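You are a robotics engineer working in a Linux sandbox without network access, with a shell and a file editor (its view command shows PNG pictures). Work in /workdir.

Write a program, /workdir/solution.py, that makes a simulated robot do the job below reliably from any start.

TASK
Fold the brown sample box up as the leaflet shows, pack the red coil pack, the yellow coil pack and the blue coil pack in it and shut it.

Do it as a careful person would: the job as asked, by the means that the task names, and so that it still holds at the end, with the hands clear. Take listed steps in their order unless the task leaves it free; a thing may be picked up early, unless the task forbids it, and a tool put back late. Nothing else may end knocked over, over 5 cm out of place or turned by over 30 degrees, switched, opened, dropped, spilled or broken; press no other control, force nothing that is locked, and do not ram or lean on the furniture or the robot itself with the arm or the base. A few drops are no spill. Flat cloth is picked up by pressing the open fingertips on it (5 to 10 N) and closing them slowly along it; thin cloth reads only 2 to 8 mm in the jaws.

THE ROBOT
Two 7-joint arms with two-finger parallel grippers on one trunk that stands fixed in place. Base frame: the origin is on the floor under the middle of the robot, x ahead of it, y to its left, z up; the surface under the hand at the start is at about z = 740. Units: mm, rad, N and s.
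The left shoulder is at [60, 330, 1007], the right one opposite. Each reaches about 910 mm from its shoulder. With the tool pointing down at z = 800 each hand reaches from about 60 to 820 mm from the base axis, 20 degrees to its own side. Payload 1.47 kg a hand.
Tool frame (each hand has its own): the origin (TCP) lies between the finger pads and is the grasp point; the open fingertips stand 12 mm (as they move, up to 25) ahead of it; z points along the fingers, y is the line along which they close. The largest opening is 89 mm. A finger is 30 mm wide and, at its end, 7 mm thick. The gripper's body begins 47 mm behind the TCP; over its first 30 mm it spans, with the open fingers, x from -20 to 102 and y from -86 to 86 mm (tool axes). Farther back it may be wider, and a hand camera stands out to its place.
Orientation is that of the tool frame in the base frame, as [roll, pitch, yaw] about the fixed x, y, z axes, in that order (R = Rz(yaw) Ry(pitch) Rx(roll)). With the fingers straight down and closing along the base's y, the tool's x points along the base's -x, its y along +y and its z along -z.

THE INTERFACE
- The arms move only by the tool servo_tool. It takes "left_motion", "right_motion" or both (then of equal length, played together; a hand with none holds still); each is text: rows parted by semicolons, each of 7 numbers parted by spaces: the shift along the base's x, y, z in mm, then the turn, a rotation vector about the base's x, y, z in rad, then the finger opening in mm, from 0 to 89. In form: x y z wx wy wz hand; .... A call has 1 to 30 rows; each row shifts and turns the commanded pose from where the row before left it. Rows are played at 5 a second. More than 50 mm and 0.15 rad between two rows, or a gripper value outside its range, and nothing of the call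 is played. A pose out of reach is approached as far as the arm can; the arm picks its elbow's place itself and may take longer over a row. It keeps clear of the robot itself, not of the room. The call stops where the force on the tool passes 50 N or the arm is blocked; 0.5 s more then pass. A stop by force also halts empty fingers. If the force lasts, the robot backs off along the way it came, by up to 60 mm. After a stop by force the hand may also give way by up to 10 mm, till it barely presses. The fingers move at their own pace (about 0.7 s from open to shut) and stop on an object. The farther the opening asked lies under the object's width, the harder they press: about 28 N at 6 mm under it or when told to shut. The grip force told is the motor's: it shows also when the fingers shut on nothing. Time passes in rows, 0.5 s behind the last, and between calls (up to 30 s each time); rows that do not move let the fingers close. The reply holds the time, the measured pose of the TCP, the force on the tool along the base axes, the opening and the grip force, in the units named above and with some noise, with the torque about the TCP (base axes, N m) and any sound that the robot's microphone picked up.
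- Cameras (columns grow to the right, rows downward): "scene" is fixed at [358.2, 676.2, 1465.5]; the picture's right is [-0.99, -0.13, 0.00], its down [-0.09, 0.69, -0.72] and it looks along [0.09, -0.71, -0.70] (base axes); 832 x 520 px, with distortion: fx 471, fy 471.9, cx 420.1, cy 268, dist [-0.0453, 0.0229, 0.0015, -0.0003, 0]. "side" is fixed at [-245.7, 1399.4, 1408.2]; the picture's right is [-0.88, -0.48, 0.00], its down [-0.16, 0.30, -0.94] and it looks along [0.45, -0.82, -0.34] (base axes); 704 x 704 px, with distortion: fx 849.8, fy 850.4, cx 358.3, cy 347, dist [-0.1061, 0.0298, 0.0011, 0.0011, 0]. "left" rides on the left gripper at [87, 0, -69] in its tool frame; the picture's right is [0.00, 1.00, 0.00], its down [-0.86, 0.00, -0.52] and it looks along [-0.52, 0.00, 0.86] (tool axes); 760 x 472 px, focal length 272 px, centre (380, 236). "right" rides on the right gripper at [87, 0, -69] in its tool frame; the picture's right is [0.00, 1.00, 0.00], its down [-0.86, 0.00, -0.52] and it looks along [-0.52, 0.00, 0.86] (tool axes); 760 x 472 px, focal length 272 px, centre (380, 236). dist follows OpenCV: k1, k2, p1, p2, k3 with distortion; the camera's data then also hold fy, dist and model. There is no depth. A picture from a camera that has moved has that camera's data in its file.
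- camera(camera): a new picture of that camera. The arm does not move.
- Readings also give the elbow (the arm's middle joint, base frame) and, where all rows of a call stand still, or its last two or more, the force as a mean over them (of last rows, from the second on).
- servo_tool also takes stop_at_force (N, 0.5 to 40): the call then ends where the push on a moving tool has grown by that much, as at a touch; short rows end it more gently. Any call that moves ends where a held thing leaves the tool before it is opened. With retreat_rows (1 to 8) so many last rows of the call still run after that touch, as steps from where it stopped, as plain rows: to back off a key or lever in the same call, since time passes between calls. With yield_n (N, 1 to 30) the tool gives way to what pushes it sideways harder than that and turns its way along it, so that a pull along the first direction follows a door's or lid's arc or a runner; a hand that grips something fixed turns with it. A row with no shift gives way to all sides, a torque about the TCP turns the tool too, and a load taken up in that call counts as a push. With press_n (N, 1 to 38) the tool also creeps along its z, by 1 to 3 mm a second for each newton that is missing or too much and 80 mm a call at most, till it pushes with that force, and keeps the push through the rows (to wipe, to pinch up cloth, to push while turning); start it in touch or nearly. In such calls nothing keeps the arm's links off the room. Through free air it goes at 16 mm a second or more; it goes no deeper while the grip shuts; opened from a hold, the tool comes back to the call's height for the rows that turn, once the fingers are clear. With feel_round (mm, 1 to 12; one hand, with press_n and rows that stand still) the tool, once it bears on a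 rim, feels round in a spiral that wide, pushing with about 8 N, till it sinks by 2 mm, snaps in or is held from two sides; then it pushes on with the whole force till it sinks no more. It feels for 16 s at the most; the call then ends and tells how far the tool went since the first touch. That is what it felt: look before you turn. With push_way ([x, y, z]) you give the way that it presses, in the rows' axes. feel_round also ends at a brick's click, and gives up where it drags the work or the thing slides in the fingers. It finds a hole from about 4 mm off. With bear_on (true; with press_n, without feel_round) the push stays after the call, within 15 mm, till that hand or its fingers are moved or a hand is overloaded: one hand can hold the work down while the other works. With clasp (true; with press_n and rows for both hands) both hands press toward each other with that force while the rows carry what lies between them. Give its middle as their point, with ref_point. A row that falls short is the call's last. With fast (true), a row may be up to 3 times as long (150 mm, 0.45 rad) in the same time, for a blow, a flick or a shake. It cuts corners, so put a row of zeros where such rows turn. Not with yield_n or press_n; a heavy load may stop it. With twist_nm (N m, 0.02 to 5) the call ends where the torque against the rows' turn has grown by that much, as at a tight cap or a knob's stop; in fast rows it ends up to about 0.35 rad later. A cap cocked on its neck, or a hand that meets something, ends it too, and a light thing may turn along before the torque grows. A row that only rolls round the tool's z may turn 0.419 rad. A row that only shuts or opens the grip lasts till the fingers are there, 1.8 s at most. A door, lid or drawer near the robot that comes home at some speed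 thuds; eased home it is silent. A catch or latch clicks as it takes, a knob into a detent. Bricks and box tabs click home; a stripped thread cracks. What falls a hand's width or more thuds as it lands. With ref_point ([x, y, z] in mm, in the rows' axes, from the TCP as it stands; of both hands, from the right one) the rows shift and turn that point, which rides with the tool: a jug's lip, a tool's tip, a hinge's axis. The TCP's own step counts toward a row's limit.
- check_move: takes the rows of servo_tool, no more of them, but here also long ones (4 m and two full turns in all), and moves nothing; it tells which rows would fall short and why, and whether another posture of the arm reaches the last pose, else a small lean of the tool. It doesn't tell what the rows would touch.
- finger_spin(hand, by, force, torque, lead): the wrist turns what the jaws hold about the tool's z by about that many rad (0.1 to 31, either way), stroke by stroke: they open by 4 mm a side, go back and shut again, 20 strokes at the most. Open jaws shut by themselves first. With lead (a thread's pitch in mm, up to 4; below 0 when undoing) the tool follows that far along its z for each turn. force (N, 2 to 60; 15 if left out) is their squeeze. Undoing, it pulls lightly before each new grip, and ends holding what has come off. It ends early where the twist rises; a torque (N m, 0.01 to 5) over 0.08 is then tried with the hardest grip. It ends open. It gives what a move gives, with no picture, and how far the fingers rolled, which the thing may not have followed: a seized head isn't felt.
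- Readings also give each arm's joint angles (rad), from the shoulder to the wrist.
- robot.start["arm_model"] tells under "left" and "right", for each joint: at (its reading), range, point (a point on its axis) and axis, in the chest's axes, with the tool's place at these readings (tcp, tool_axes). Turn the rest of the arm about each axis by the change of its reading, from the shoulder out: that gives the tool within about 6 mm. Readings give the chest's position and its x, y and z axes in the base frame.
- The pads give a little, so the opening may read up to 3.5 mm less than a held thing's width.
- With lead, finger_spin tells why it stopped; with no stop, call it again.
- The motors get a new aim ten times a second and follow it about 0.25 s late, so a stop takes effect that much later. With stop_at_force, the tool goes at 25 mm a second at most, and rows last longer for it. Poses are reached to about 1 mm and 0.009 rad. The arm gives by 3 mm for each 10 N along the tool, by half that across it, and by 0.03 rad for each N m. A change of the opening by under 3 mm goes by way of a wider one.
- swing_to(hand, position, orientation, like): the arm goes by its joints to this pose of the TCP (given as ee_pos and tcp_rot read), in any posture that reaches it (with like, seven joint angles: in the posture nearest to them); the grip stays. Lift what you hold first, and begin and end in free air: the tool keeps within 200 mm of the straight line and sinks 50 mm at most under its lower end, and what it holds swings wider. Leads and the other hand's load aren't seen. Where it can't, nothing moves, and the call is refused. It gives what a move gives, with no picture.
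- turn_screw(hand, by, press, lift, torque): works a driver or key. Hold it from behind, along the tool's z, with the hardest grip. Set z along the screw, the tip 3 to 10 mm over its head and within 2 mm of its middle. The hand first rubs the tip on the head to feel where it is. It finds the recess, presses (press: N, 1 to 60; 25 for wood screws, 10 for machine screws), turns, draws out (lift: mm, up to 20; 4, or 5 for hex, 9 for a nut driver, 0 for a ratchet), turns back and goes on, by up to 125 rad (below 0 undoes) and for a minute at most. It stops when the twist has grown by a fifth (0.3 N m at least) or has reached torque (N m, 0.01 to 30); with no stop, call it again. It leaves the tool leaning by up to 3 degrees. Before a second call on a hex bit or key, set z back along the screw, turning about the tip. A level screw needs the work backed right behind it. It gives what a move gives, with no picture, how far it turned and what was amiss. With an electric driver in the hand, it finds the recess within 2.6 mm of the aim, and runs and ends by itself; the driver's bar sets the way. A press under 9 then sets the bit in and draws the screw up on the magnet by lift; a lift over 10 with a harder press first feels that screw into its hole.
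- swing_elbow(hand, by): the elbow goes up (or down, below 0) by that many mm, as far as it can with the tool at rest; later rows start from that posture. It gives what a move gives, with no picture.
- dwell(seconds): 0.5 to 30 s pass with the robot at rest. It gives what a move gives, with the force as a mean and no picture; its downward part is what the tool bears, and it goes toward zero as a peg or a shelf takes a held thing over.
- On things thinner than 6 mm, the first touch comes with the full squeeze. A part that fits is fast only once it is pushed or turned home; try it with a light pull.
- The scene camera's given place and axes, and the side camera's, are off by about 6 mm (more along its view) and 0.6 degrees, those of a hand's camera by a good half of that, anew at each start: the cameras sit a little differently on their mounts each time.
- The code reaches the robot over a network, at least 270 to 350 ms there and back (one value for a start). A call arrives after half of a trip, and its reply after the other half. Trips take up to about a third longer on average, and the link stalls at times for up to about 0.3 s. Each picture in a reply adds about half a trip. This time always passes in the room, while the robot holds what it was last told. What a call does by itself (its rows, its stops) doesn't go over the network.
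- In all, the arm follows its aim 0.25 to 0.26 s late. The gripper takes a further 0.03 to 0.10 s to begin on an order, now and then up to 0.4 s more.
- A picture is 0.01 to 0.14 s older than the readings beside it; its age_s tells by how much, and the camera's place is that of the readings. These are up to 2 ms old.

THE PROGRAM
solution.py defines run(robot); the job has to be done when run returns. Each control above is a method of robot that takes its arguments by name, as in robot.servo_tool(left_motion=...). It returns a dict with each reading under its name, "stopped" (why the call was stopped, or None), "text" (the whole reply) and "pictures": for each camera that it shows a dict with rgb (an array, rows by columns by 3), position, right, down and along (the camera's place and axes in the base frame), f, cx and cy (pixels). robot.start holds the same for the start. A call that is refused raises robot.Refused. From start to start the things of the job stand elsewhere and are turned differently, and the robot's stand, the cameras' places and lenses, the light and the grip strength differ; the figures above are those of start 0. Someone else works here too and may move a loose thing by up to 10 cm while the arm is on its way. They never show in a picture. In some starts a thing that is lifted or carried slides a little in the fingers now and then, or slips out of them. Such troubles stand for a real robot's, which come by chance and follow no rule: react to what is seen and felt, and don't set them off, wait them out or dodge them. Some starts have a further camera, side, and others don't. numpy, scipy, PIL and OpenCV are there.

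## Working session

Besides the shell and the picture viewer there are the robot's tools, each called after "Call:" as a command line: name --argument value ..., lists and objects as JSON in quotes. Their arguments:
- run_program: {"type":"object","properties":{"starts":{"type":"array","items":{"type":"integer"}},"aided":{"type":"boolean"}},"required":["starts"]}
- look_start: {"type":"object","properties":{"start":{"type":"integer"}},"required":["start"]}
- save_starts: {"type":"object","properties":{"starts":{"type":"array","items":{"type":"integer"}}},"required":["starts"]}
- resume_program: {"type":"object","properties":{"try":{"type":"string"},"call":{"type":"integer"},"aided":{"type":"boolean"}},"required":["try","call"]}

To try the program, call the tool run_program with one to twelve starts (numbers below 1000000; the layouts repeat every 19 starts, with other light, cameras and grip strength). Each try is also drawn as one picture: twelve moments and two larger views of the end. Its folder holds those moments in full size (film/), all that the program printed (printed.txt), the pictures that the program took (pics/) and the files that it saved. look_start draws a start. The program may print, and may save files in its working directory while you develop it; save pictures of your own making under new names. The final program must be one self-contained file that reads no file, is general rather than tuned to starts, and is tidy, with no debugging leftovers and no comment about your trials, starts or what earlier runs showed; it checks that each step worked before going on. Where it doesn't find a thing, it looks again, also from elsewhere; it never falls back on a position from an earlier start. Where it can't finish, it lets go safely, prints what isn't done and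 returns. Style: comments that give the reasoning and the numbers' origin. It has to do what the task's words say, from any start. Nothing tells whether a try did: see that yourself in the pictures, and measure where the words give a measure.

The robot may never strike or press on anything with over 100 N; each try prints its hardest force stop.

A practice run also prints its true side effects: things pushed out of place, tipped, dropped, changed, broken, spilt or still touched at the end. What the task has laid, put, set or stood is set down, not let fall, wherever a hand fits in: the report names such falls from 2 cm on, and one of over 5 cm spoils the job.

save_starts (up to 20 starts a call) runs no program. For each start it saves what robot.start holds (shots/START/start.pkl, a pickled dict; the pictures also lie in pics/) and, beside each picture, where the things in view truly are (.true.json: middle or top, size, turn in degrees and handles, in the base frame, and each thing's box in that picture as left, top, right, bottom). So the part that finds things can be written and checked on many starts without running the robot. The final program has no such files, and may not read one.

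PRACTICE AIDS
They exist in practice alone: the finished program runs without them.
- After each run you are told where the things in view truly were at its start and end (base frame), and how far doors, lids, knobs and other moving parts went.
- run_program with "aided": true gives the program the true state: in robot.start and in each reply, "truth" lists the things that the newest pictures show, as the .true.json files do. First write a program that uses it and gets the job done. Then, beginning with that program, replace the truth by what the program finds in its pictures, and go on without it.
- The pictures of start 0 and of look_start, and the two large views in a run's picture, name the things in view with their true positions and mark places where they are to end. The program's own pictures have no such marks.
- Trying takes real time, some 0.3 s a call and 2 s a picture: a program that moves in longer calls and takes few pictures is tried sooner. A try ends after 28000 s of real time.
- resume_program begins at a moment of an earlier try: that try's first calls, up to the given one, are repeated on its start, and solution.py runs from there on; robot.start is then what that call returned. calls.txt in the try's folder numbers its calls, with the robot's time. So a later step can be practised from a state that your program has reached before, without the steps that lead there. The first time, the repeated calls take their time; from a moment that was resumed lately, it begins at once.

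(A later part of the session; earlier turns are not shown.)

Call:
run_program --starts '[47,54,44,51,52,56]'

```text
start 47: the program ran to its end; ended at 960 s after 450 calls; force stops 0; side effects: none; picture: runs/034_start47/film.png
truly, at the start (base frame, mm): brown sample box middle [468.0, 164.0, 741.0], turned 15.0 degrees; red coil pack middle [562.0, -100.0, 757.0], turned -143.0 degrees; brown sample box inside top [467.0, 166.0, 743.0], turned 15.0 degrees; yellow coil pack middle [600.0, -154.0, 757.0], turned -148.0 degrees; blue coil pack middle [638.0, -208.0, 757.0], turned -144.0 degrees; brown sample box back wall middle [439.0, 276.0, 741.0], turned to -0.0 degrees (shut 90.0, open 0.0); brown sample box left back ear middle [332.0, 248.0, 741.0], turned to 0.0 degrees (shut 90.0, open 0.0); brown sample box left side middle [360.0, 136.0, 741.0], turned to 0.0 degrees (shut 90.0, open 0.0); brown sample box right back ear middle [546.0, 303.0, 741.0], turned to 0.0 degrees (shut 90.0, open 0.0); brown sample box lid middle [411.0, 383.0, 741.0], turned to 0.0 degrees (shut 90.0, open 0.0); brown sample box left lid wing middle [313.0, 361.0, 741.0], turned to 0.0 degrees (shut 90.0, open 0.0); brown sample box right side middle [575.0, 192.0, 741.0], turned to 0.0 degrees (shut 90.0, open 0.0); brown sample box front wall middle [497.0, 52.0, 741.0], turned to -0.0 degrees (shut 90.0, open 0.0); brown sample box left front ear middle [390.0, 23.0, 741.0], turned to -0.0 degrees (shut 90.0, open 0.0); brown sample box right lid wing middle [507.0, 412.0, 741.0], turned to 0.0 degrees (shut 90.0, open 0.0); brown sample box wall top middle [504.0, 26.0, 741.0], turned to -0.0 degrees (shut 90.0, open 0.0)
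truly, at the end (base frame, mm): brown sample box middle [465.0, 154.0, 741.0], turned 1.0 degrees; red coil pack middle [512.0, 155.0, 754.0], turned 91.0 degrees; brown sample box inside top [465.0, 156.0, 743.0], turned 1.0 degrees; yellow coil pack middle [464.0, 158.0, 754.0], turned 91.0 degrees; blue coil pack middle [418.0, 159.0, 754.0], turned -89.0 degrees; brown sample box wall top middle [467.0, 65.0, 790.0], turned to 86.8 degrees (shut 90.0, open 0.0); brown sample box front wall middle [467.0, 62.0, 766.0], turned to 89.4 degrees (shut 90.0, open 0.0); brown sample box inner wall middle [467.0, 69.0, 766.0], turned to 92.3 degrees (shut 90.0, open 0.0); brown sample box lid flap middle [467.0, 73.0, 763.0], turned to 86.6 degrees (shut 90.0, open 0.0); brown sample box left front ear middle [409.0, 65.0, 766.0], turned to 89.6 degrees (shut 90.0, open 0.0); brown sample box right front ear middle [524.0, 66.0, 766.0], turned to 89.6 degrees (shut 90.0, open 0.0); brown sample box lid middle [465.0, 160.0, 786.0], turned to 93.4 degrees (shut 90.0, open 0.0); brown sample box left lid wing middle [383.0, 156.0, 767.0], turned to 88.2 degrees (shut 90.0, open 0.0); brown sample box right lid wing middle [548.0, 159.0, 767.0], turned to 87.8 degrees (shut 90.0, open 0.0); brown sample box left side middle [379.0, 153.0, 766.0], turned to 89.6 degrees (shut 90.0, open 0.0); brown sample box right side middle [552.0, 155.0, 766.0], turned to 89.5 degrees (shut 90.0, open 0.0)
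truly, parts that move: brown sample box back wall turns from 90 (shut) to 0 (open) degrees: -0 at the start, -0 to 90.5 on the way, 88.8 at the end; brown sample box left back ear turns from 90 (shut) to 0 (open) degrees: 0 at the start, -59.4 to 137.3 on the way, 89.5 at the end; brown sample box left side turns from 90 (shut) to 0 (open) degrees: 0 at the start, 0 to 154.9 on the way, 89.6 at the end; brown sample box right back ear turns from 90 (shut) to 0 (open) degrees: 0 at the start, -23.3 to 137.5 on the way, 89.6 at the end; brown sample box lid turns from 90 (shut) to 0 (open) degrees: 0 at the start, -1.3 to 93.4 on the way, 93.4 at the end; brown sample box left lid wing turns from 90 (shut) to 0 (open) degrees: 0 at the start, 0 to 149.8 on the way, 88.2 at the end; brown sample box right side turns from 90 (shut) to 0 (open) degrees: 0 at the start, 0 to 144.5 on the way, 89.5 at the end; brown sample box front wall turns from 90 (shut) to 0 (open) degrees: -0 at the start, -0.1 to 90.7 on the way, 89.4 at the end
The box is folded, packed and shut.
t=958

start 54: the program ran to its end; ended at 1010 s after 456 calls; force stops 0; side effects: none; picture: runs/034_start54/film.png
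truly, at the start (base frame, mm): brown sample box middle [411.0, 236.0, 741.0], turned -30.0 degrees; red coil pack middle [518.0, -118.0, 757.0], turned 161.0 degrees; brown sample box inside top [411.0, 238.0, 743.0], turned -30.0 degrees; yellow coil pack middle [495.0, -180.0, 757.0], turned 156.0 degrees; blue coil pack middle [471.0, -242.0, 757.0], turned 160.0 degrees; brown sample box right side middle [506.0, 181.0, 741.0], turned to 0.0 degrees (shut 90.0, open 0.0); brown sample box front wall middle [353.0, 136.0, 741.0], turned to -0.0 degrees (shut 90.0, open 0.0); brown sample box right front ear middle [447.0, 79.0, 741.0], turned to -0.0 degrees (shut 90.0, open 0.0); brown sample box wall top middle [339.0, 112.0, 741.0], turned to -0.0 degrees (shut 90.0, open 0.0); brown sample box inner wall middle [325.0, 89.0, 741.0], turned to 0.0 degrees (shut 90.0, open 0.0); sample board middle [495.0, -180.0, 743.0], turned 159.0 degrees; brown sample box left side middle [315.0, 291.0, 741.0], turned to 0.0 degrees (shut 90.0, open 0.0); brown sample box back wall middle [468.0, 336.0, 741.0], turned to -0.0 degrees (shut 90.0, open 0.0); brown sample box right back ear middle [564.0, 281.0, 741.0], turned to 0.0 degrees (shut 90.0, open 0.0); brown sample box left front ear middle [256.0, 190.0, 741.0], turned to -0.0 degrees (shut 90.0, open 0.0); brown sample box left back ear middle [373.0, 391.0, 741.0], turned to 0.0 degrees (shut 90.0, open 0.0)
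truly, at the end (base frame, mm): brown sample box middle [424.0, 156.0, 741.0], turned -1.0 degrees; red coil pack middle [471.0, 163.0, 754.0], turned 89.0 degrees; brown sample box inside top [424.0, 158.0, 743.0], turned -1.0 degrees; yellow coil pack middle [427.0, 160.0, 754.0], turned 89.0 degrees; blue coil pack middle [381.0, 162.0, 754.0], turned 89.0 degrees; brown sample box wall top middle [423.0, 67.0, 790.0], turned to 88.0 degrees (shut 90.0, open 0.0); brown sample box front wall middle [423.0, 64.0, 766.0], turned to 89.4 degrees (shut 90.0, open 0.0); brown sample box inner wall middle [423.0, 71.0, 766.0], turned to 91.1 degrees (shut 90.0, open 0.0); brown sample box lid flap middle [423.0, 76.0, 763.0], turned to 85.0 degrees (shut 90.0, open 0.0); brown sample box left front ear middle [366.0, 68.0, 766.0], turned to 89.6 degrees (shut 90.0, open 0.0); brown sample box right front ear middle [480.0, 67.0, 766.0], turned to 89.6 degrees (shut 90.0, open 0.0); brown sample box lid middle [424.0, 163.0, 786.0], turned to 94.7 degrees (shut 90.0, open 0.0); brown sample box left side middle [337.0, 157.0, 766.0], turned to 89.6 degrees (shut 90.0, open 0.0); brown sample box left lid wing middle [341.0, 161.0, 767.0], turned to 87.9 degrees (shut 90.0, open 0.0); brown sample box right side middle [511.0, 155.0, 766.0], turned to 89.6 degrees (shut 90.0, open 0.0); brown sample box right lid wing middle [507.0, 160.0, 767.0], turned to 87.8 degrees (shut 90.0, open 0.0)
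truly, parts that move: brown sample box right side turns from 90 (shut) to 0 (open) degrees: 0 at the start, 0 to 145.6 on the way, 89.6 at the end; brown sample box front wall turns from 90 (shut) to 0 (open) degrees: -0 at the start, -0.1 to 90.6 on the way, 89.4 at the end; brown sample box right front ear turns from 90 (shut) to 0 (open) degrees: -0 at the start, -26.3 to 162.1 on the way, 89.6 at the end; brown sample box wall top turns from 90 (shut) to 0 (open) degrees: -0 at the start, -0 to 97.6 on the way, 88 at the end; brown sample box inner wall turns from 90 (shut) to 0 (open) degrees: 0 at the start, 0 to 100.5 on the way, 91.1 at the end; brown sample box left side turns from 90 (shut) to 0 (open) degrees: 0 at the start, 0 to 152.8 on the way, 89.6 at the end; brown sample box back wall turns from 90 (shut) to 0 (open) degrees: -0 at the start, -0 to 90.5 on the way, 87.5 at the end; brown sample box right back ear turns from 90 (shut) to 0 (open) degrees: 0 at the start, -26.3 to 139.2 on the way, 89.4 at the end
The box is folded, packed and shut.
t=1008

start 44: the program ran to its end; ended at 953 s after 447 calls; force stops 0; side effects: none; picture: runs/034_start44/film.png
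truly, at the start (base frame, mm): brown sample box middle [419.0, 110.0, 741.0], turned -14.0 degrees; red coil pack middle [522.0, -280.0, 757.0], turned 45.0 degrees; brown sample box inside top [419.0, 111.0, 743.0], turned -14.0 degrees; yellow coil pack middle [477.0, -232.0, 757.0], turned 40.0 degrees; blue coil pack middle [432.0, -184.0, 757.0], turned 44.0 degrees; sample board middle [477.0, -232.0, 743.0], turned 43.0 degrees; brown sample box front wall middle [391.0, -3.0, 741.0], turned to -0.0 degrees (shut 90.0, open 0.0); brown sample box left side middle [311.0, 137.0, 741.0], turned to 0.0 degrees (shut 90.0, open 0.0); brown sample box wall top middle [384.0, -29.0, 741.0], turned to -0.0 degrees (shut 90.0, open 0.0); brown sample box left front ear middle [283.0, 23.0, 741.0], turned to -0.0 degrees (shut 90.0, open 0.0); brown sample box inner wall middle [377.0, -55.0, 741.0], turned to 0.0 degrees (shut 90.0, open 0.0); brown sample box right side middle [526.0, 83.0, 741.0], turned to 0.0 degrees (shut 90.0, open 0.0); brown sample box back wall middle [447.0, 222.0, 741.0], turned to -0.0 degrees (shut 90.0, open 0.0); brown sample box right front ear middle [497.0, -31.0, 741.0], turned to -0.0 degrees (shut 90.0, open 0.0); brown sample box left back ear middle [340.0, 248.0, 741.0], turned to 0.0 degrees (shut 90.0, open 0.0); brown sample box right back ear middle [554.0, 195.0, 741.0], turned to 0.0 degrees (shut 90.0, open 0.0)
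truly, at the end (base frame, mm): brown sample box middle [424.0, 131.0, 741.0], turned 0.0 degrees; red coil pack middle [469.0, 137.0, 754.0], turned 90.0 degrees; brown sample box inside top [424.0, 133.0, 743.0], turned 0.0 degrees; yellow coil pack middle [424.0, 138.0, 754.0], turned 89.0 degrees; blue coil pack middle [376.0, 137.0, 754.0], turned 89.0 degrees; brown sample box wall top middle [423.0, 43.0, 790.0], turned to 85.9 degrees (shut 90.0, open 0.0); brown sample box front wall middle [423.0, 40.0, 766.0], turned to 89.4 degrees (shut 90.0, open 0.0); brown sample box inner wall middle [423.0, 47.0, 766.0], turned to 93.2 degrees (shut 90.0, open 0.0); brown sample box lid flap middle [423.0, 51.0, 763.0], turned to 86.8 degrees (shut 90.0, open 0.0); brown sample box right front ear middle [480.0, 43.0, 766.0], turned to 89.6 degrees (shut 90.0, open 0.0); brown sample box left front ear middle [365.0, 44.0, 766.0], turned to 89.6 degrees (shut 90.0, open 0.0); brown sample box lid middle [424.0, 137.0, 786.0], turned to 93.3 degrees (shut 90.0, open 0.0); brown sample box right lid wing middle [506.0, 134.0, 767.0], turned to 87.8 degrees (shut 90.0, open 0.0); brown sample box left lid wing middle [341.0, 136.0, 767.0], turned to 87.8 degrees (shut 90.0, open 0.0); brown sample box right side middle [510.0, 131.0, 766.0], turned to 89.5 degrees (shut 90.0, open 0.0); brown sample box left side middle [337.0, 132.0, 766.0], turned to 89.5 degrees (shut 90.0, open 0.0)
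truly, parts that move: brown sample box front wall turns from 90 (shut) to 0 (open) degrees: -0 at the start, -0.1 to 90.7 on the way, 89.4 at the end; brown sample box left side turns from 90 (shut) to 0 (open) degrees: 0 at the start, 0 to 154 on the way, 89.5 at the end; brown sample box wall top turns from 90 (shut) to 0 (open) degrees: -0 at the start, -0 to 98.2 on the way, 85.9 at the end; brown sample box left front ear turns from 90 (shut) to 0 (open) degrees: -0 at the start, -56.2 to 140.6 on the way, 89.6 at the end; brown sample box inner wall turns from 90 (shut) to 0 (open) degrees: 0 at the start, 0 to 109.3 on the way, 93.2 at the end; brown sample box right side turns from 90 (shut) to 0 (open) degrees: 0 at the start, 0 to 146.7 on the way, 89.5 at the end; brown sample box back wall turns from 90 (shut) to 0 (open) degrees: -0 at the start, -0 to 90.5 on the way, 88.9 at the end; brown sample box right front ear turns from 90 (shut) to 0 (open) degrees: -0 at the start, -27.9 to 138.5 on the way, 89.6 at the end
The box is folded, packed and shut.
t=951

start 51: the program ran to its end; ended at 935 s after 441 calls; force stops 0; side effects: none; picture: runs/034_start51/film.png
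truly, at the start (base frame, mm): brown sample box middle [438.0, 199.0, 741.0], turned -13.0 degrees; red coil pack middle [455.0, -180.0, 757.0], turned -65.0 degrees; brown sample box inside top [438.0, 200.0, 743.0], turned -13.0 degrees; yellow coil pack middle [516.0, -154.0, 757.0], turned -70.0 degrees; blue coil pack middle [577.0, -128.0, 757.0], turned -66.0 degrees; brown sample box right side middle [546.0, 174.0, 741.0], turned to 0.0 degrees (shut 90.0, open 0.0); brown sample box back wall middle [464.0, 312.0, 741.0], turned to -0.0 degrees (shut 90.0, open 0.0); sample board middle [516.0, -154.0, 743.0], turned -67.0 degrees; brown sample box right back ear middle [571.0, 286.0, 741.0], turned to 0.0 degrees (shut 90.0, open 0.0); box leaflet middle [708.0, 184.0, 873.0], turned -89.0 degrees; brown sample box left side middle [330.0, 224.0, 741.0], turned to 0.0 degrees (shut 90.0, open 0.0); brown sample box front wall middle [412.0, 86.0, 741.0], turned to -0.0 degrees (shut 90.0, open 0.0); brown sample box left back ear middle [356.0, 336.0, 741.0], turned to 0.0 degrees (shut 90.0, open 0.0); brown sample box right front ear middle [519.0, 59.0, 741.0], turned to -0.0 degrees (shut 90.0, open 0.0); brown sample box wall top middle [405.0, 59.0, 741.0], turned to -0.0 degrees (shut 90.0, open 0.0); brown sample box lid middle [489.0, 419.0, 741.0], turned to 0.0 degrees (shut 90.0, open 0.0)
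truly, at the end (base frame, mm): brown sample box middle [416.0, 155.0, 741.0], turned -2.0 degrees; red coil pack middle [465.0, 157.0, 754.0], turned -92.0 degrees; brown sample box inside top [417.0, 157.0, 743.0], turned -2.0 degrees; yellow coil pack middle [418.0, 159.0, 754.0], turned -92.0 degrees; blue coil pack middle [372.0, 162.0, 754.0], turned -92.0 degrees; brown sample box wall top middle [413.0, 67.0, 790.0], turned to 85.5 degrees (shut 90.0, open 0.0); brown sample box front wall middle [413.0, 63.0, 766.0], turned to 89.4 degrees (shut 90.0, open 0.0); brown sample box inner wall middle [414.0, 70.0, 766.0], turned to 93.7 degrees (shut 90.0, open 0.0); brown sample box lid flap middle [414.0, 75.0, 763.0], turned to 85.1 degrees (shut 90.0, open 0.0); brown sample box right front ear middle [471.0, 65.0, 766.0], turned to 89.6 degrees (shut 90.0, open 0.0); brown sample box left front ear middle [356.0, 69.0, 766.0], turned to 89.6 degrees (shut 90.0, open 0.0); brown sample box lid middle [417.0, 162.0, 786.0], turned to 94.6 degrees (shut 90.0, open 0.0); brown sample box right side middle [503.0, 152.0, 766.0], turned to 89.6 degrees (shut 90.0, open 0.0); brown sample box left side middle [330.0, 158.0, 766.0], turned to 89.8 degrees (shut 90.0, open 0.0); brown sample box right lid wing middle [499.0, 157.0, 767.0], turned to 87.8 degrees (shut 90.0, open 0.0); brown sample box left lid wing middle [334.0, 162.0, 767.0], turned to 87.9 degrees (shut 90.0, open 0.0)
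truly, parts that move: brown sample box right side turns from 90 (shut) to 0 (open) degrees: 0 at the start, 0 to 144.9 on the way, 89.6 at the end; brown sample box back wall turns from 90 (shut) to 0 (open) degrees: -0 at the start, -0 to 90.5 on the way, 87.6 at the end; brown sample box right back ear turns from 90 (shut) to 0 (open) degrees: 0 at the start, -24.3 to 138.6 on the way, 89.6 at the end; brown sample box left side turns from 90 (shut) to 0 (open) degrees: 0 at the start, 0 to 156.7 on the way, 89.8 at the end; brown sample box front wall turns from 90 (shut) to 0 (open) degrees: -0 at the start, -0.1 to 90.6 on the way, 89.4 at the end; brown sample box left back ear turns from 90 (shut) to 0 (open) degrees: 0 at the start, -65.4 to 139.4 on the way, 89.4 at the end; brown sample box right front ear turns from 90 (shut) to 0 (open) degrees: -0 at the start, -24.4 to 138.6 on the way, 89.6 at the end; brown sample box wall top turns from 90 (shut) to 0 (open) degrees: -0 at the start, -0 to 98.1 on the way, 85.5 at the end
The box is folded, packed and shut.
t=934

start 52: the program ran to its end; ended at 1045 s after 485 calls; force stops 1, the hardest at 50 N; side effects: none; picture: runs/034_start52/film.png
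truly, at the start (base frame, mm): brown sample box middle [356.0, 130.0, 741.0], turned 10.0 degrees; red coil pack middle [355.0, -323.0, 757.0], turned -33.0 degrees; brown sample box inside top [355.0, 132.0, 743.0], turned 10.0 degrees; yellow coil pack middle [394.0, -269.0, 757.0], turned -38.0 degrees; blue coil pack middle [432.0, -215.0, 757.0], turned -34.0 degrees; sample board middle [394.0, -269.0, 743.0], turned -35.0 degrees; brown sample box front wall middle [375.0, 16.0, 741.0], turned to -0.0 degrees (shut 90.0, open 0.0); brown sample box right side middle [465.0, 149.0, 741.0], turned to 0.0 degrees (shut 90.0, open 0.0); brown sample box wall top middle [379.0, -11.0, 741.0], turned to -0.0 degrees (shut 90.0, open 0.0); brown sample box right front ear middle [484.0, 33.0, 741.0], turned to -0.0 degrees (shut 90.0, open 0.0); brown sample box left side middle [246.0, 112.0, 741.0], turned to 0.0 degrees (shut 90.0, open 0.0); brown sample box inner wall middle [384.0, -37.0, 741.0], turned to 0.0 degrees (shut 90.0, open 0.0); brown sample box back wall middle [336.0, 245.0, 741.0], turned to -0.0 degrees (shut 90.0, open 0.0); brown sample box left front ear middle [266.0, -4.0, 741.0], turned to -0.0 degrees (shut 90.0, open 0.0); brown sample box right back ear middle [445.0, 262.0, 741.0], turned to 0.0 degrees (shut 90.0, open 0.0); brown sample box left back ear middle [227.0, 226.0, 741.0], turned to 0.0 degrees (shut 90.0, open 0.0)
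truly, at the end (base frame, mm): brown sample box middle [384.0, 131.0, 741.0], turned -1.0 degrees; red coil pack middle [430.0, 134.0, 754.0], turned -91.0 degrees; brown sample box inside top [384.0, 132.0, 743.0], turned -1.0 degrees; yellow coil pack middle [384.0, 135.0, 754.0], turned -90.0 degrees; blue coil pack middle [337.0, 134.0, 754.0], turned -91.0 degrees; brown sample box wall top middle [382.0, 42.0, 790.0], turned to 85.5 degrees (shut 90.0, open 0.0); brown sample box front wall middle [382.0, 39.0, 766.0], turned to 89.4 degrees (shut 90.0, open 0.0); brown sample box inner wall middle [382.0, 46.0, 766.0], turned to 93.6 degrees (shut 90.0, open 0.0); brown sample box lid flap middle [383.0, 50.0, 763.0], turned to 85.8 degrees (shut 90.0, open 0.0); brown sample box left front ear middle [325.0, 43.0, 766.0], turned to 89.6 degrees (shut 90.0, open 0.0); brown sample box right front ear middle [440.0, 41.0, 766.0], turned to 89.6 degrees (shut 90.0, open 0.0); brown sample box lid middle [384.0, 137.0, 786.0], turned to 94.1 degrees (shut 90.0, open 0.0); brown sample box left side middle [297.0, 132.0, 766.0], turned to 89.6 degrees (shut 90.0, open 0.0); brown sample box left lid wing middle [301.0, 136.0, 767.0], turned to 87.8 degrees (shut 90.0, open 0.0); brown sample box right side middle [470.0, 129.0, 766.0], turned to 89.6 degrees (shut 90.0, open 0.0); brown sample box right lid wing middle [466.0, 134.0, 767.0], turned to 87.8 degrees (shut 90.0, open 0.0)
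truly, parts that move: brown sample box front wall turns from 90 (shut) to 0 (open) degrees: -0 at the start, -0.1 to 90.6 on the way, 89.4 at the end; brown sample box right side turns from 90 (shut) to 0 (open) degrees: 0 at the start, 0 to 146.7 on the way, 89.6 at the end; brown sample box wall top turns from 90 (shut) to 0 (open) degrees: -0 at the start, -0 to 97.8 on the way, 85.5 at the end; brown sample box right front ear turns from 90 (shut) to 0 (open) degrees: -0 at the start, -27.9 to 136.7 on the way, 89.6 at the end; brown sample box left side turns from 90 (shut) to 0 (open) degrees: 0 at the start, 0 to 157.2 on the way, 89.6 at the end; brown sample box inner wall turns from 90 (shut) to 0 (open) degrees: 0 at the start, 0 to 109.6 on the way, 93.6 at the end; brown sample box back wall turns from 90 (shut) to 0 (open) degrees: -0 at the start, -0 to 90.5 on the way, 88.1 at the end; brown sample box left front ear turns from 90 (shut) to 0 (open) degrees: -0 at the start, -66.9 to 139 on the way, 89.6 at the end
Could not fold the front wall up and roll it over: the hand ran against something.
Could not fold the front wall up and roll it over: the box is not to be seen in the shape that it should have.
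The box is folded, packed and shut.
t=1044

start 56: the program ran to its end; ended at 1018 s after 456 calls; force stops 0; side effects: none; picture: runs/034_start56/film.png
truly, at the start (base frame, mm): brown sample box middle [370.0, 82.0, 741.0], turned -18.0 degrees; red coil pack middle [347.0, -223.0, 757.0], turned -160.0 degrees; brown sample box inside top [370.0, 84.0, 743.0], turned -18.0 degrees; yellow coil pack middle [367.0, -286.0, 757.0], turned -165.0 degrees; blue coil pack middle [388.0, -349.0, 757.0], turned -161.0 degrees; sample board middle [367.0, -286.0, 743.0], turned -162.0 degrees; brown sample box right side middle [475.0, 47.0, 741.0], turned to 0.0 degrees (shut 90.0, open 0.0); brown sample box front wall middle [333.0, -28.0, 741.0], turned to -0.0 degrees (shut 90.0, open 0.0); brown sample box wall top middle [324.0, -53.0, 741.0], turned to -0.0 degrees (shut 90.0, open 0.0); brown sample box right front ear middle [437.0, -64.0, 741.0], turned to -0.0 degrees (shut 90.0, open 0.0); brown sample box inner wall middle [316.0, -79.0, 741.0], turned to 0.0 degrees (shut 90.0, open 0.0); brown sample box left side middle [265.0, 117.0, 741.0], turned to 0.0 degrees (shut 90.0, open 0.0); brown sample box back wall middle [406.0, 192.0, 741.0], turned to -0.0 degrees (shut 90.0, open 0.0); brown sample box right back ear middle [511.0, 157.0, 741.0], turned to 0.0 degrees (shut 90.0, open 0.0); brown sample box left front ear middle [228.0, 6.0, 741.0], turned to -0.0 degrees (shut 90.0, open 0.0); brown sample box left back ear middle [301.0, 227.0, 741.0], turned to 0.0 degrees (shut 90.0, open 0.0)
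truly, at the end (base frame, mm): brown sample box middle [393.0, 134.0, 741.0], turned 1.0 degrees; red coil pack middle [443.0, 141.0, 754.0], turned 91.0 degrees; brown sample box inside top [393.0, 135.0, 743.0], turned 1.0 degrees; yellow coil pack middle [399.0, 142.0, 754.0], turned 91.0 degrees; blue coil pack middle [347.0, 138.0, 754.0], turned -89.0 degrees; brown sample box wall top middle [395.0, 45.0, 790.0], turned to 87.4 degrees (shut 90.0, open 0.0); brown sample box front wall middle [395.0, 42.0, 766.0], turned to 89.4 degrees (shut 90.0, open 0.0); brown sample box inner wall middle [395.0, 49.0, 766.0], turned to 91.7 degrees (shut 90.0, open 0.0); brown sample box lid flap middle [394.0, 53.0, 763.0], turned to 85.0 degrees (shut 90.0, open 0.0); brown sample box right front ear middle [452.0, 46.0, 766.0], turned to 89.6 degrees (shut 90.0, open 0.0); brown sample box left front ear middle [337.0, 44.0, 766.0], turned to 89.6 degrees (shut 90.0, open 0.0); brown sample box lid middle [393.0, 141.0, 786.0], turned to 94.7 degrees (shut 90.0, open 0.0); brown sample box right side middle [480.0, 135.0, 766.0], turned to 89.6 degrees (shut 90.0, open 0.0); brown sample box left side middle [307.0, 132.0, 766.0], turned to 89.8 degrees (shut 90.0, open 0.0); brown sample box right lid wing middle [476.0, 139.0, 767.0], turned to 87.8 degrees (shut 90.0, open 0.0); brown sample box left lid wing middle [311.0, 137.0, 767.0], turned to 87.8 degrees (shut 90.0, open 0.0)
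truly, parts that move: brown sample box right side turns from 90 (shut) to 0 (open) degrees: 0 at the start, 0 to 146.8 on the way, 89.6 at the end; brown sample box front wall turns from 90 (shut) to 0 (open) degrees: -0 at the start, -0.1 to 90.6 on the way, 89.4 at the end; brown sample box wall top turns from 90 (shut) to 0 (open) degrees: -0 at the start, -0 to 97.6 on the way, 87.4 at the end; brown sample box right front ear turns from 90 (shut) to 0 (open) degrees: -0 at the start, -27.9 to 140.9 on the way, 89.6 at the end; brown sample box inner wall turns from 90 (shut) to 0 (open) degrees: 0 at the start, 0 to 108.5 on the way, 91.7 at the end; brown sample box left side turns from 90 (shut) to 0 (open) degrees: 0 at the start, 0 to 158.3 on the way, 89.8 at the end; brown sample box back wall turns from 90 (shut) to 0 (open) degrees: -0 at the start, -0.7 to 90.5 on the way, 87.5 at the end; brown sample box right back ear turns from 90 (shut) to 0 (open) degrees: 0 at the start, -27.9 to 141.1 on the way, 89.4 at the end
The box is folded, packed and shut.
t=1016
```

```bash
cd /workdir; python3 dev/sum.py 034
```

```text
== 034_start44 ['END t=951 ']
    rs22 rs86 rfe-13 ls20 ls81 lfe-29 rs87 rfe88 ls88 lfe88 iw12 fw12 iw16 fw44 fw89 lbe-29 rbe-13 rs91 rbe89 ls91 lbe87 floor36 rw22 rw88 lw22 lw88 flap-4 flap18 flap68 floor36 bw33 bw35 bw34 bw50 lid30 bw90 lid87
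    weak looks: 
     170 turn_inner_wall_down stopped in row 3 (right hand): the held thing left the tool; the comma
     172 turn_inner_wall_down stopped in row 3 (right hand): the held thing left the tool; the comma
     441 shut_lid stopped in row 3 (left hand): the held thing left the tool; the comman
== 034_start47 ['END t=958 ']
    rs21 rs86 rfe-10 ls21 ls84 lfe-31 rs86 rfe90 ls88 lfe90 iw11 fw12 iw17 fw43 fw88 lbe-32 rbe-9 rs91 rbe86 ls91 lbe87 floor36 rw21 rw86 lw20 lw90 flap-4 flap17 flap69 floor36 bw33 bw34 bw34 bw49 lid30 bw87 lid90
    weak looks: 194r:90/32,None,None
     184 pinch_inner_wall stopped in row 3 (right hand): the held thing left the tool; the comma
     444 shut_lid stopped in row 3 (left hand): the held thing left the tool; the comman
== 034_start51 ['END t=934 ']
    rs21 rs82 rfe-10 ls21 ls86 lfe-36 rs86 rfe90 ls92 lfe88 iw11 fw13 iw17 fw44 fw89 lbe-36 rbe-10 rs91 rbe86 ls91 lbe86 floor36 rw23 rw86 lw21 lw89 flap-4 flap16 flap68 floor36 bw34 bw35 bw34 bw49 lid30 bw89 lid89
    weak looks: 
     168 turn_inner_wall_down stopped in row 3 (right hand): the held thing left the tool; the comma
     171 turn_inner_wall_down stopped in row 3 (right hand): the held thing left the tool; the comma
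     172 turn_inner_wall_down stopped in row 1 (right hand): the held thing left the tool; the comma
     173 turn_inner_wall_down stopped in row 1 (right hand): the held thing left the tool; the comma
     435 shut_lid stopped in row 3 (left hand): the held thing left the tool; the comman
== 034_start52 ['END t=1044 ']
   FAILED the hand ran against something
   FAILED the box is not to be seen in the shape that it should have
   LOOK FAILED 194 
    rs21 rs87 rfe-13 ls21 ls84 lfe-37 rs87 rfe90 ls90 lfe89 iw11 fw12 iw14 fw43 fw90 wt95 iw14 fw90 lbe-36 rbe-13 rs91 rbe86 ls90 lbe87 floor36 rw22 rw88 lw21 lw89 flap-3 flap17 flap69 floor36 bw34 bw35 bw35 bw49 lid29 bw88 lid91
    weak looks: 208rls:322/150,None,None 214r:87/1,None,None
     170 turn_inner_wall_down stopped in row 3 (right hand): the held thing left the tool; the comma
     181 release_wall stopped in row 4 (left hand): the force on the tool passed its limit a
     479 shut_lid stopped in row 3 (left hand): the held thing left the tool; the comman
== 034_start54 ['END t=1008 ']
    rs23 rs86 rfe-12 ls21 ls83 lfe-27 rs86 rfe90 ls91 lfe90 iw3 iw11 fw12 iw16 fw44 fw89 lbe-26 rbe-11 rs90 rbe89 ls91 lbe87 floor37 rw21 rw85 lw20 lw90 flap-4 flap20 flap66 floor37 bw34 bw35 bw35 bw50 lid31 bw87 lid91
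    weak looks: 
     98 fold_ears stopped in row 6 (right hand): the held thing left the tool; the comma
     172 turn_inner_wall_down stopped in row 3 (right hand): the held thing left the tool; the comma
     174 turn_inner_wall_down stopped in row 3 (right hand): the held thing left the tool; the comma
     175 turn_inner_wall_down stopped in row 1 (right hand): the held thing left the tool; the comma
     177 turn_inner_wall_down stopped in row 3 (right hand): the held thing left the tool; the comma
     183 pinch_inner_wall stopped in row 4 (right hand): the held thing left the tool; the comma
     450 shut_lid stopped in row 3 (left hand): the held thing left the tool; the comman
== 034_start56 ['END t=1016 ']
    rs5 rs34 rs82 rfe-14 ls22 ls86 lfe-40 rs86 rfe88 ls91 lfe83 iw4 iw14 fw12 iw18 fw42 fw90 lbe-40 rbe-13 rs91 rbe86 ls90 lbe87 floor36 rw21 rw88 lw20 lw88 flap19 flap66 floor36 bw34 bw34 bw35 bw49 lid29 bw86 lid92
    weak looks: 47r:58/1,None,None 57r:60/3,None,None 68r:59/0,None,None 78r:83/1,None,None
     181 turn_inner_wall_down stopped in row 3 (right hand): the held thing left the tool; the comma
     182 turn_inner_wall_down stopped in row 1 (right hand): the held thing left the tool; the comma
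     184 turn_inner_wall_down stopped in row 3 (right hand): the held thing left the tool; the comma
     185 turn_inner_wall_down stopped in row 1 (right hand): the held thing left the tool; the comma
     188 pinch_inner_wall stopped in row 3 (right hand): the held thing left the tool; the comma
     450 shut_lid stopped in row 3 (left hand): the held thing left the tool; the comman
```

```bash
cd /workdir && grep -n -A45 "^  168 " runs/034_start52/log.txt | cut -c1-260; python3 - <<'E'
import re,glob,numpy as np
for d in sorted(glob.glob('/workdir/runs/034*')):
    R={'l':[],'r':[]}
    for l in open(d+'/log.txt'):
        for m in re.finditer(r'([lr])\([^)]*\) F\([^)]*\) o\S+ J\[(.*?)\]',l): R[m[1]].append([float(x) for x in m[2].split()])
    print(d[-7:],*['%s %s..%s'%(h,np.min(R[h],0).astype(int),np.max(R[h],0).astype(int)) for h in R], 'swings',sum('straighten' in l for l in open(d+'/log.txt')))
E
```

```text
152:  168 t351 turn_inner_wall_down:1155 r(0.6,-73.7,48.5) F(0.3,0.5,1.7) o47 J[37 13 10 136 45 20 5] |  
153-  169 t353 turn_inner_wall_down:1155 r(-0.5,-72.8,40.3) F(-0.4,-0.3,2.3) o45 J[45 15 4 133 27 23 24] |  
154-  170 t355 turn_inner_wall_down:1155 r(-0.2,-72.5,34.5) F(0.9,-0.2,2.3) o44 J[49 16 -1 130 16 26 34] |  ! stopped in row 3 (right hand): the held thing left the tool; the commanded pose is now the measured one
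155-  171 t356 turn_inner_wall_down:1155 r(-0.4,-72.3,32.2) F(0.9,-0.4,2.9) o44 J[49 17 -1 129 16 28 34] |  
156-  172 t357 turn_inner_wall_down:1155 r(-1.4,-72.7,24.0) F(-0.3,1.8,2.0) o40 J[53 19 -3 126 9 32 41] |  
157-  173 t359 turn_inner_wall_down:1155 r(0.2,-75.4,18.8) F(-0.6,1.2,3.0) o35 J[55 21 -5 123 6 34 45] |  
158-  174 t360 turn_inner_wall_down:1155 r(0.4,-77.5,15.1) F(-0.2,0.4,3.7) o31 J[55 22 -6 122 4 36 46] |  
159-  175 t362 pinch_inner_wall:1166 r(0.6,-77.2,11.3) F(0.0,1.1,3.4) o31 J[55 23 -6 122 4 35 46] |  
160-  176 t363 pinch_inner_wall:1168 r(0.5,-80.6,10.2) F(-0.5,2.9,1.2) o25 J[55 22 -6 123 4 36 46] |  
161-  177 t365 pinch_inner_wall:1168 r(-0.0,-82.6,12.0) F(2.9,7.6,-4.0) o21 J[55 21 -6 124 5 34 45] |  
162-  178 t367 pinch_inner_wall:1168 r(-0.4,-87.6,14.1) F(1.7,4.5,-4.1) o12 J[55 21 -6 124 4 35 46] |  
163-  179 t368 pinch_inner_wall:1168 r(-0.4,-88.7,14.0) F(1.5,3.9,-4.6) o10 J[55 21 -6 124 4 36 46] |  
164-  180 t370 pinch_inner_wall:1170 r(-0.5,-88.7,11.8) F(2.5,-1.0,-3.4) o9 J[55 21 -6 124 4 35 46] |  
165-  181 t372 release_wall:871 r(-0.2,-86.7,18.6) F(0.1,-0.7,0.2) o40 J[55 21 -6 124 3 36 47] |  ! stopped in row 4 (left hand): the force on the tool passed its limit at 50 N (the readings are from after the stop); the commanded pose is now the measured one
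166-FAILED the hand ran against something
167-  182 t374 let_go:900 r(-0.8,-88.3,78.2) F(-0.1,-0.7,0.2) o40 J[56 13 -6 122 2 45 47] |  
168-  183 t376 unhold:846 l(1.9,59.0,40.2) F(0.4,-0.0,-0.9) o0 J[12 -5 -0 157 56 34 54] |  
169-  184 t376 unhold:848 l(2.9,59.8,79.9) F(-0.1,-0.1,0.5) o0 J[10 -13 -0 157 47 39 63] |  
170-  185 t378 travel:877 l(1.9,58.2,199.1) F(-0.1,-0.8,-0.8) o0 J[5 -29 1 149 34 60 79] |  
171-  186 t383 travel:882 l(1.8,400.3,280.5) F(0.5,-0.0,0.0) o40 J[5 -25 -31 124 -12 77 -20] |  
172-  187 t384 straighten:555 l(2.1,400.6,281.0) F(0.1,0.5,0.6) o40 J[-31 -21 -1 125 -0 76 -32] |  
173-  188 t386 travel:877 r(0.2,-86.7,199.1) F(-1.3,1.1,0.0) o40 J[55 4 -6 112 0 64 48] |  
174-  189 t389 travel:882 r(-0.2,-358.7,278.9) F(0.1,0.2,0.2) o40 J[42 -30 -20 130 -10 78 27] |  
175-  190 t393 hold_floor:852 r(1.3,-90.3,115.6) F(0.3,-0.7,-0.6) o89 J[46 10 3 121 -0 48 138] |  
176-  191 t398 approach:781 l(-0.5,59.4,79.9) F(0.2,0.1,0.2) o0 J[-18 -14 28 156 52 45 59] |  
177-FAILED the box is not to be seen in the shape that it should have
178-LOOK FAILED 194 
179-  195 t405 let_go:900 l(-0.1,87.8,132.5) F(-0.8,-0.4,0.9) o0 J[-23 -24 24 153 46 58 62] |  
180-  196 t408 let_go:900 r(0.9,-89.5,174.3) F(-0.6,-0.1,0.7) o89 J[46 6 3 117 0 58 138] |  
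181-  197 t409 travel:877 l(-0.9,86.2,198.4) F(-1.0,-1.2,0.5) o0 J[-23 -31 21 148 42 70 68] |  
182-  198 t411 straighten:555 l(-0.6,86.3,198.5) F(0.0,0.8,-0.1) o0 J[23 -31 -20 150 21 58 86] |  
183-  199 t415 travel:882 l(-1.2,400.6,279.4) F(1.0,-0.6,0.2) o40 J[28 -34 -47 124 -24 82 -9] |  
184-  200 t417 straighten:555 l(-1.9,400.8,278.8) F(-0.5,-0.1,0.5) o40 J[-29 -21 -3 125 -1 76 -31] |  
185-  201 t418 travel:877 r(2.0,-89.2,201.3) F(0.4,0.3,0.4) o89 J[46 4 3 114 0 62 138] |  
186-  202 t422 travel:882 r(1.0,-360.2,281.5) F(-0.0,-1.0,0.3) o41 J[45 -30 -23 130 -11 79 28] |  
187-  203 t424 straighten:555 r(1.0,-360.3,281.1) F(-0.5,0.7,-0.2) o41 J[16 -28 0 130 1 78 16] |  
188-  204 t428 hold_floor:852 r(0.2,-90.2,115.6) F(0.3,-0.4,1.0) o88 J[20 12 30 122 -8 48 144] |  
189-  205 t432 approach:781 l(-1.3,59.1,78.3) F(0.4,-0.3,-0.8) o0 J[-16 -14 26 156 52 45 59] |  
190-LOOK 208 t432 rls (377.6 126.7 -0.0) (322, 150)   | 
191-  209 t438 hold:832 l(-1.0,59.0,46.2) F(0.4,-0.6,-0.5) o0 J[-15 -7 26 156 56 38 54] |  
192-  210 t441 hold:833 l(-0.7,60.2,10.1) F(-0.2,0.9,0.4) o0 J[-14 2 27 155 60 31 48] |  ! stopped in row 11 (left hand): the force on the tool changed by as much as was asked; the commanded pose now lies on the row's line, as far along as the tool got
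193-  211 t443 hold:837 l(-0.6,60.0,9.3) F(-9.6,-0.7,30.6) o0 J[-14 3 27 155 60 31 48] |  
194-  212 t445 hold:840 l(-0.4,60.0,9.3) F(-5.4,-0.8,31.1) o0 J[-14 2 27 155 61 30 47] |  
195-  213 t449 inspect:773 r(-0.7,-130.7,150.6) F(-0.2,-0.4,-0.5) o88 J[12 2 34 126 -2 52 47] |  
196-LOOK 214 t449 r (375.7 127.8 -0.4) (87, 1)  fw=89.5 wt=95.0 iw=13.9 | 
197-  215 t452 pinch_inner_wall:1164 r(-0.0,-76.8,70.7) F(-1.2,-0.2,-0.2) o30 J[19 18 33 121 -13 45 60] |  
start44 l [-49 -47 -16 115 -20  14 -96]..[ 20  26  39 178  67 103 113] r [-25 -23 -39  78 -27  22 -63]..[ 77  53  65 149  91  76 161] swings 5
start47 l [ -53  -35  -23  105  -21   16 -104]..[ 16  31  47 172  64  98 108] r [-34 -11 -25  60 -21  13 -46]..[ 67  63  64 136  70  75 156] swings 5
start51 l [-31 -51 -62 114 -33  14 -91]..[ 58  34  29 180  69 125 116] r [-111  -57  -25   71  -12   30  -62]..[ 60  58 152 140 103  76 153] swings 4
start52 l [ -31  -98 -149  122  -65   20  -96]..[147  48  42 181  75  94 160] r [  0 -30 -27  86 -20  20 -65]..[ 62  49  37 164 105  79 163] swings 10
start54 l [ -31  -47  -28   98  -11   14 -111]..[ 24  38  28 180  64 110 105] r [ -1 -20 -28  56 -13  18 -61]..[ 68  58  36 140  99  76 168] swings 3
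start56 l [ -31  -99 -143  122  -67   21  -94]..[168  35  33 180  67  87 153] r [ -3 -27 -26  83 -29  17 -64]..[ 57  51  44 162  99  77 174] swings 3
```

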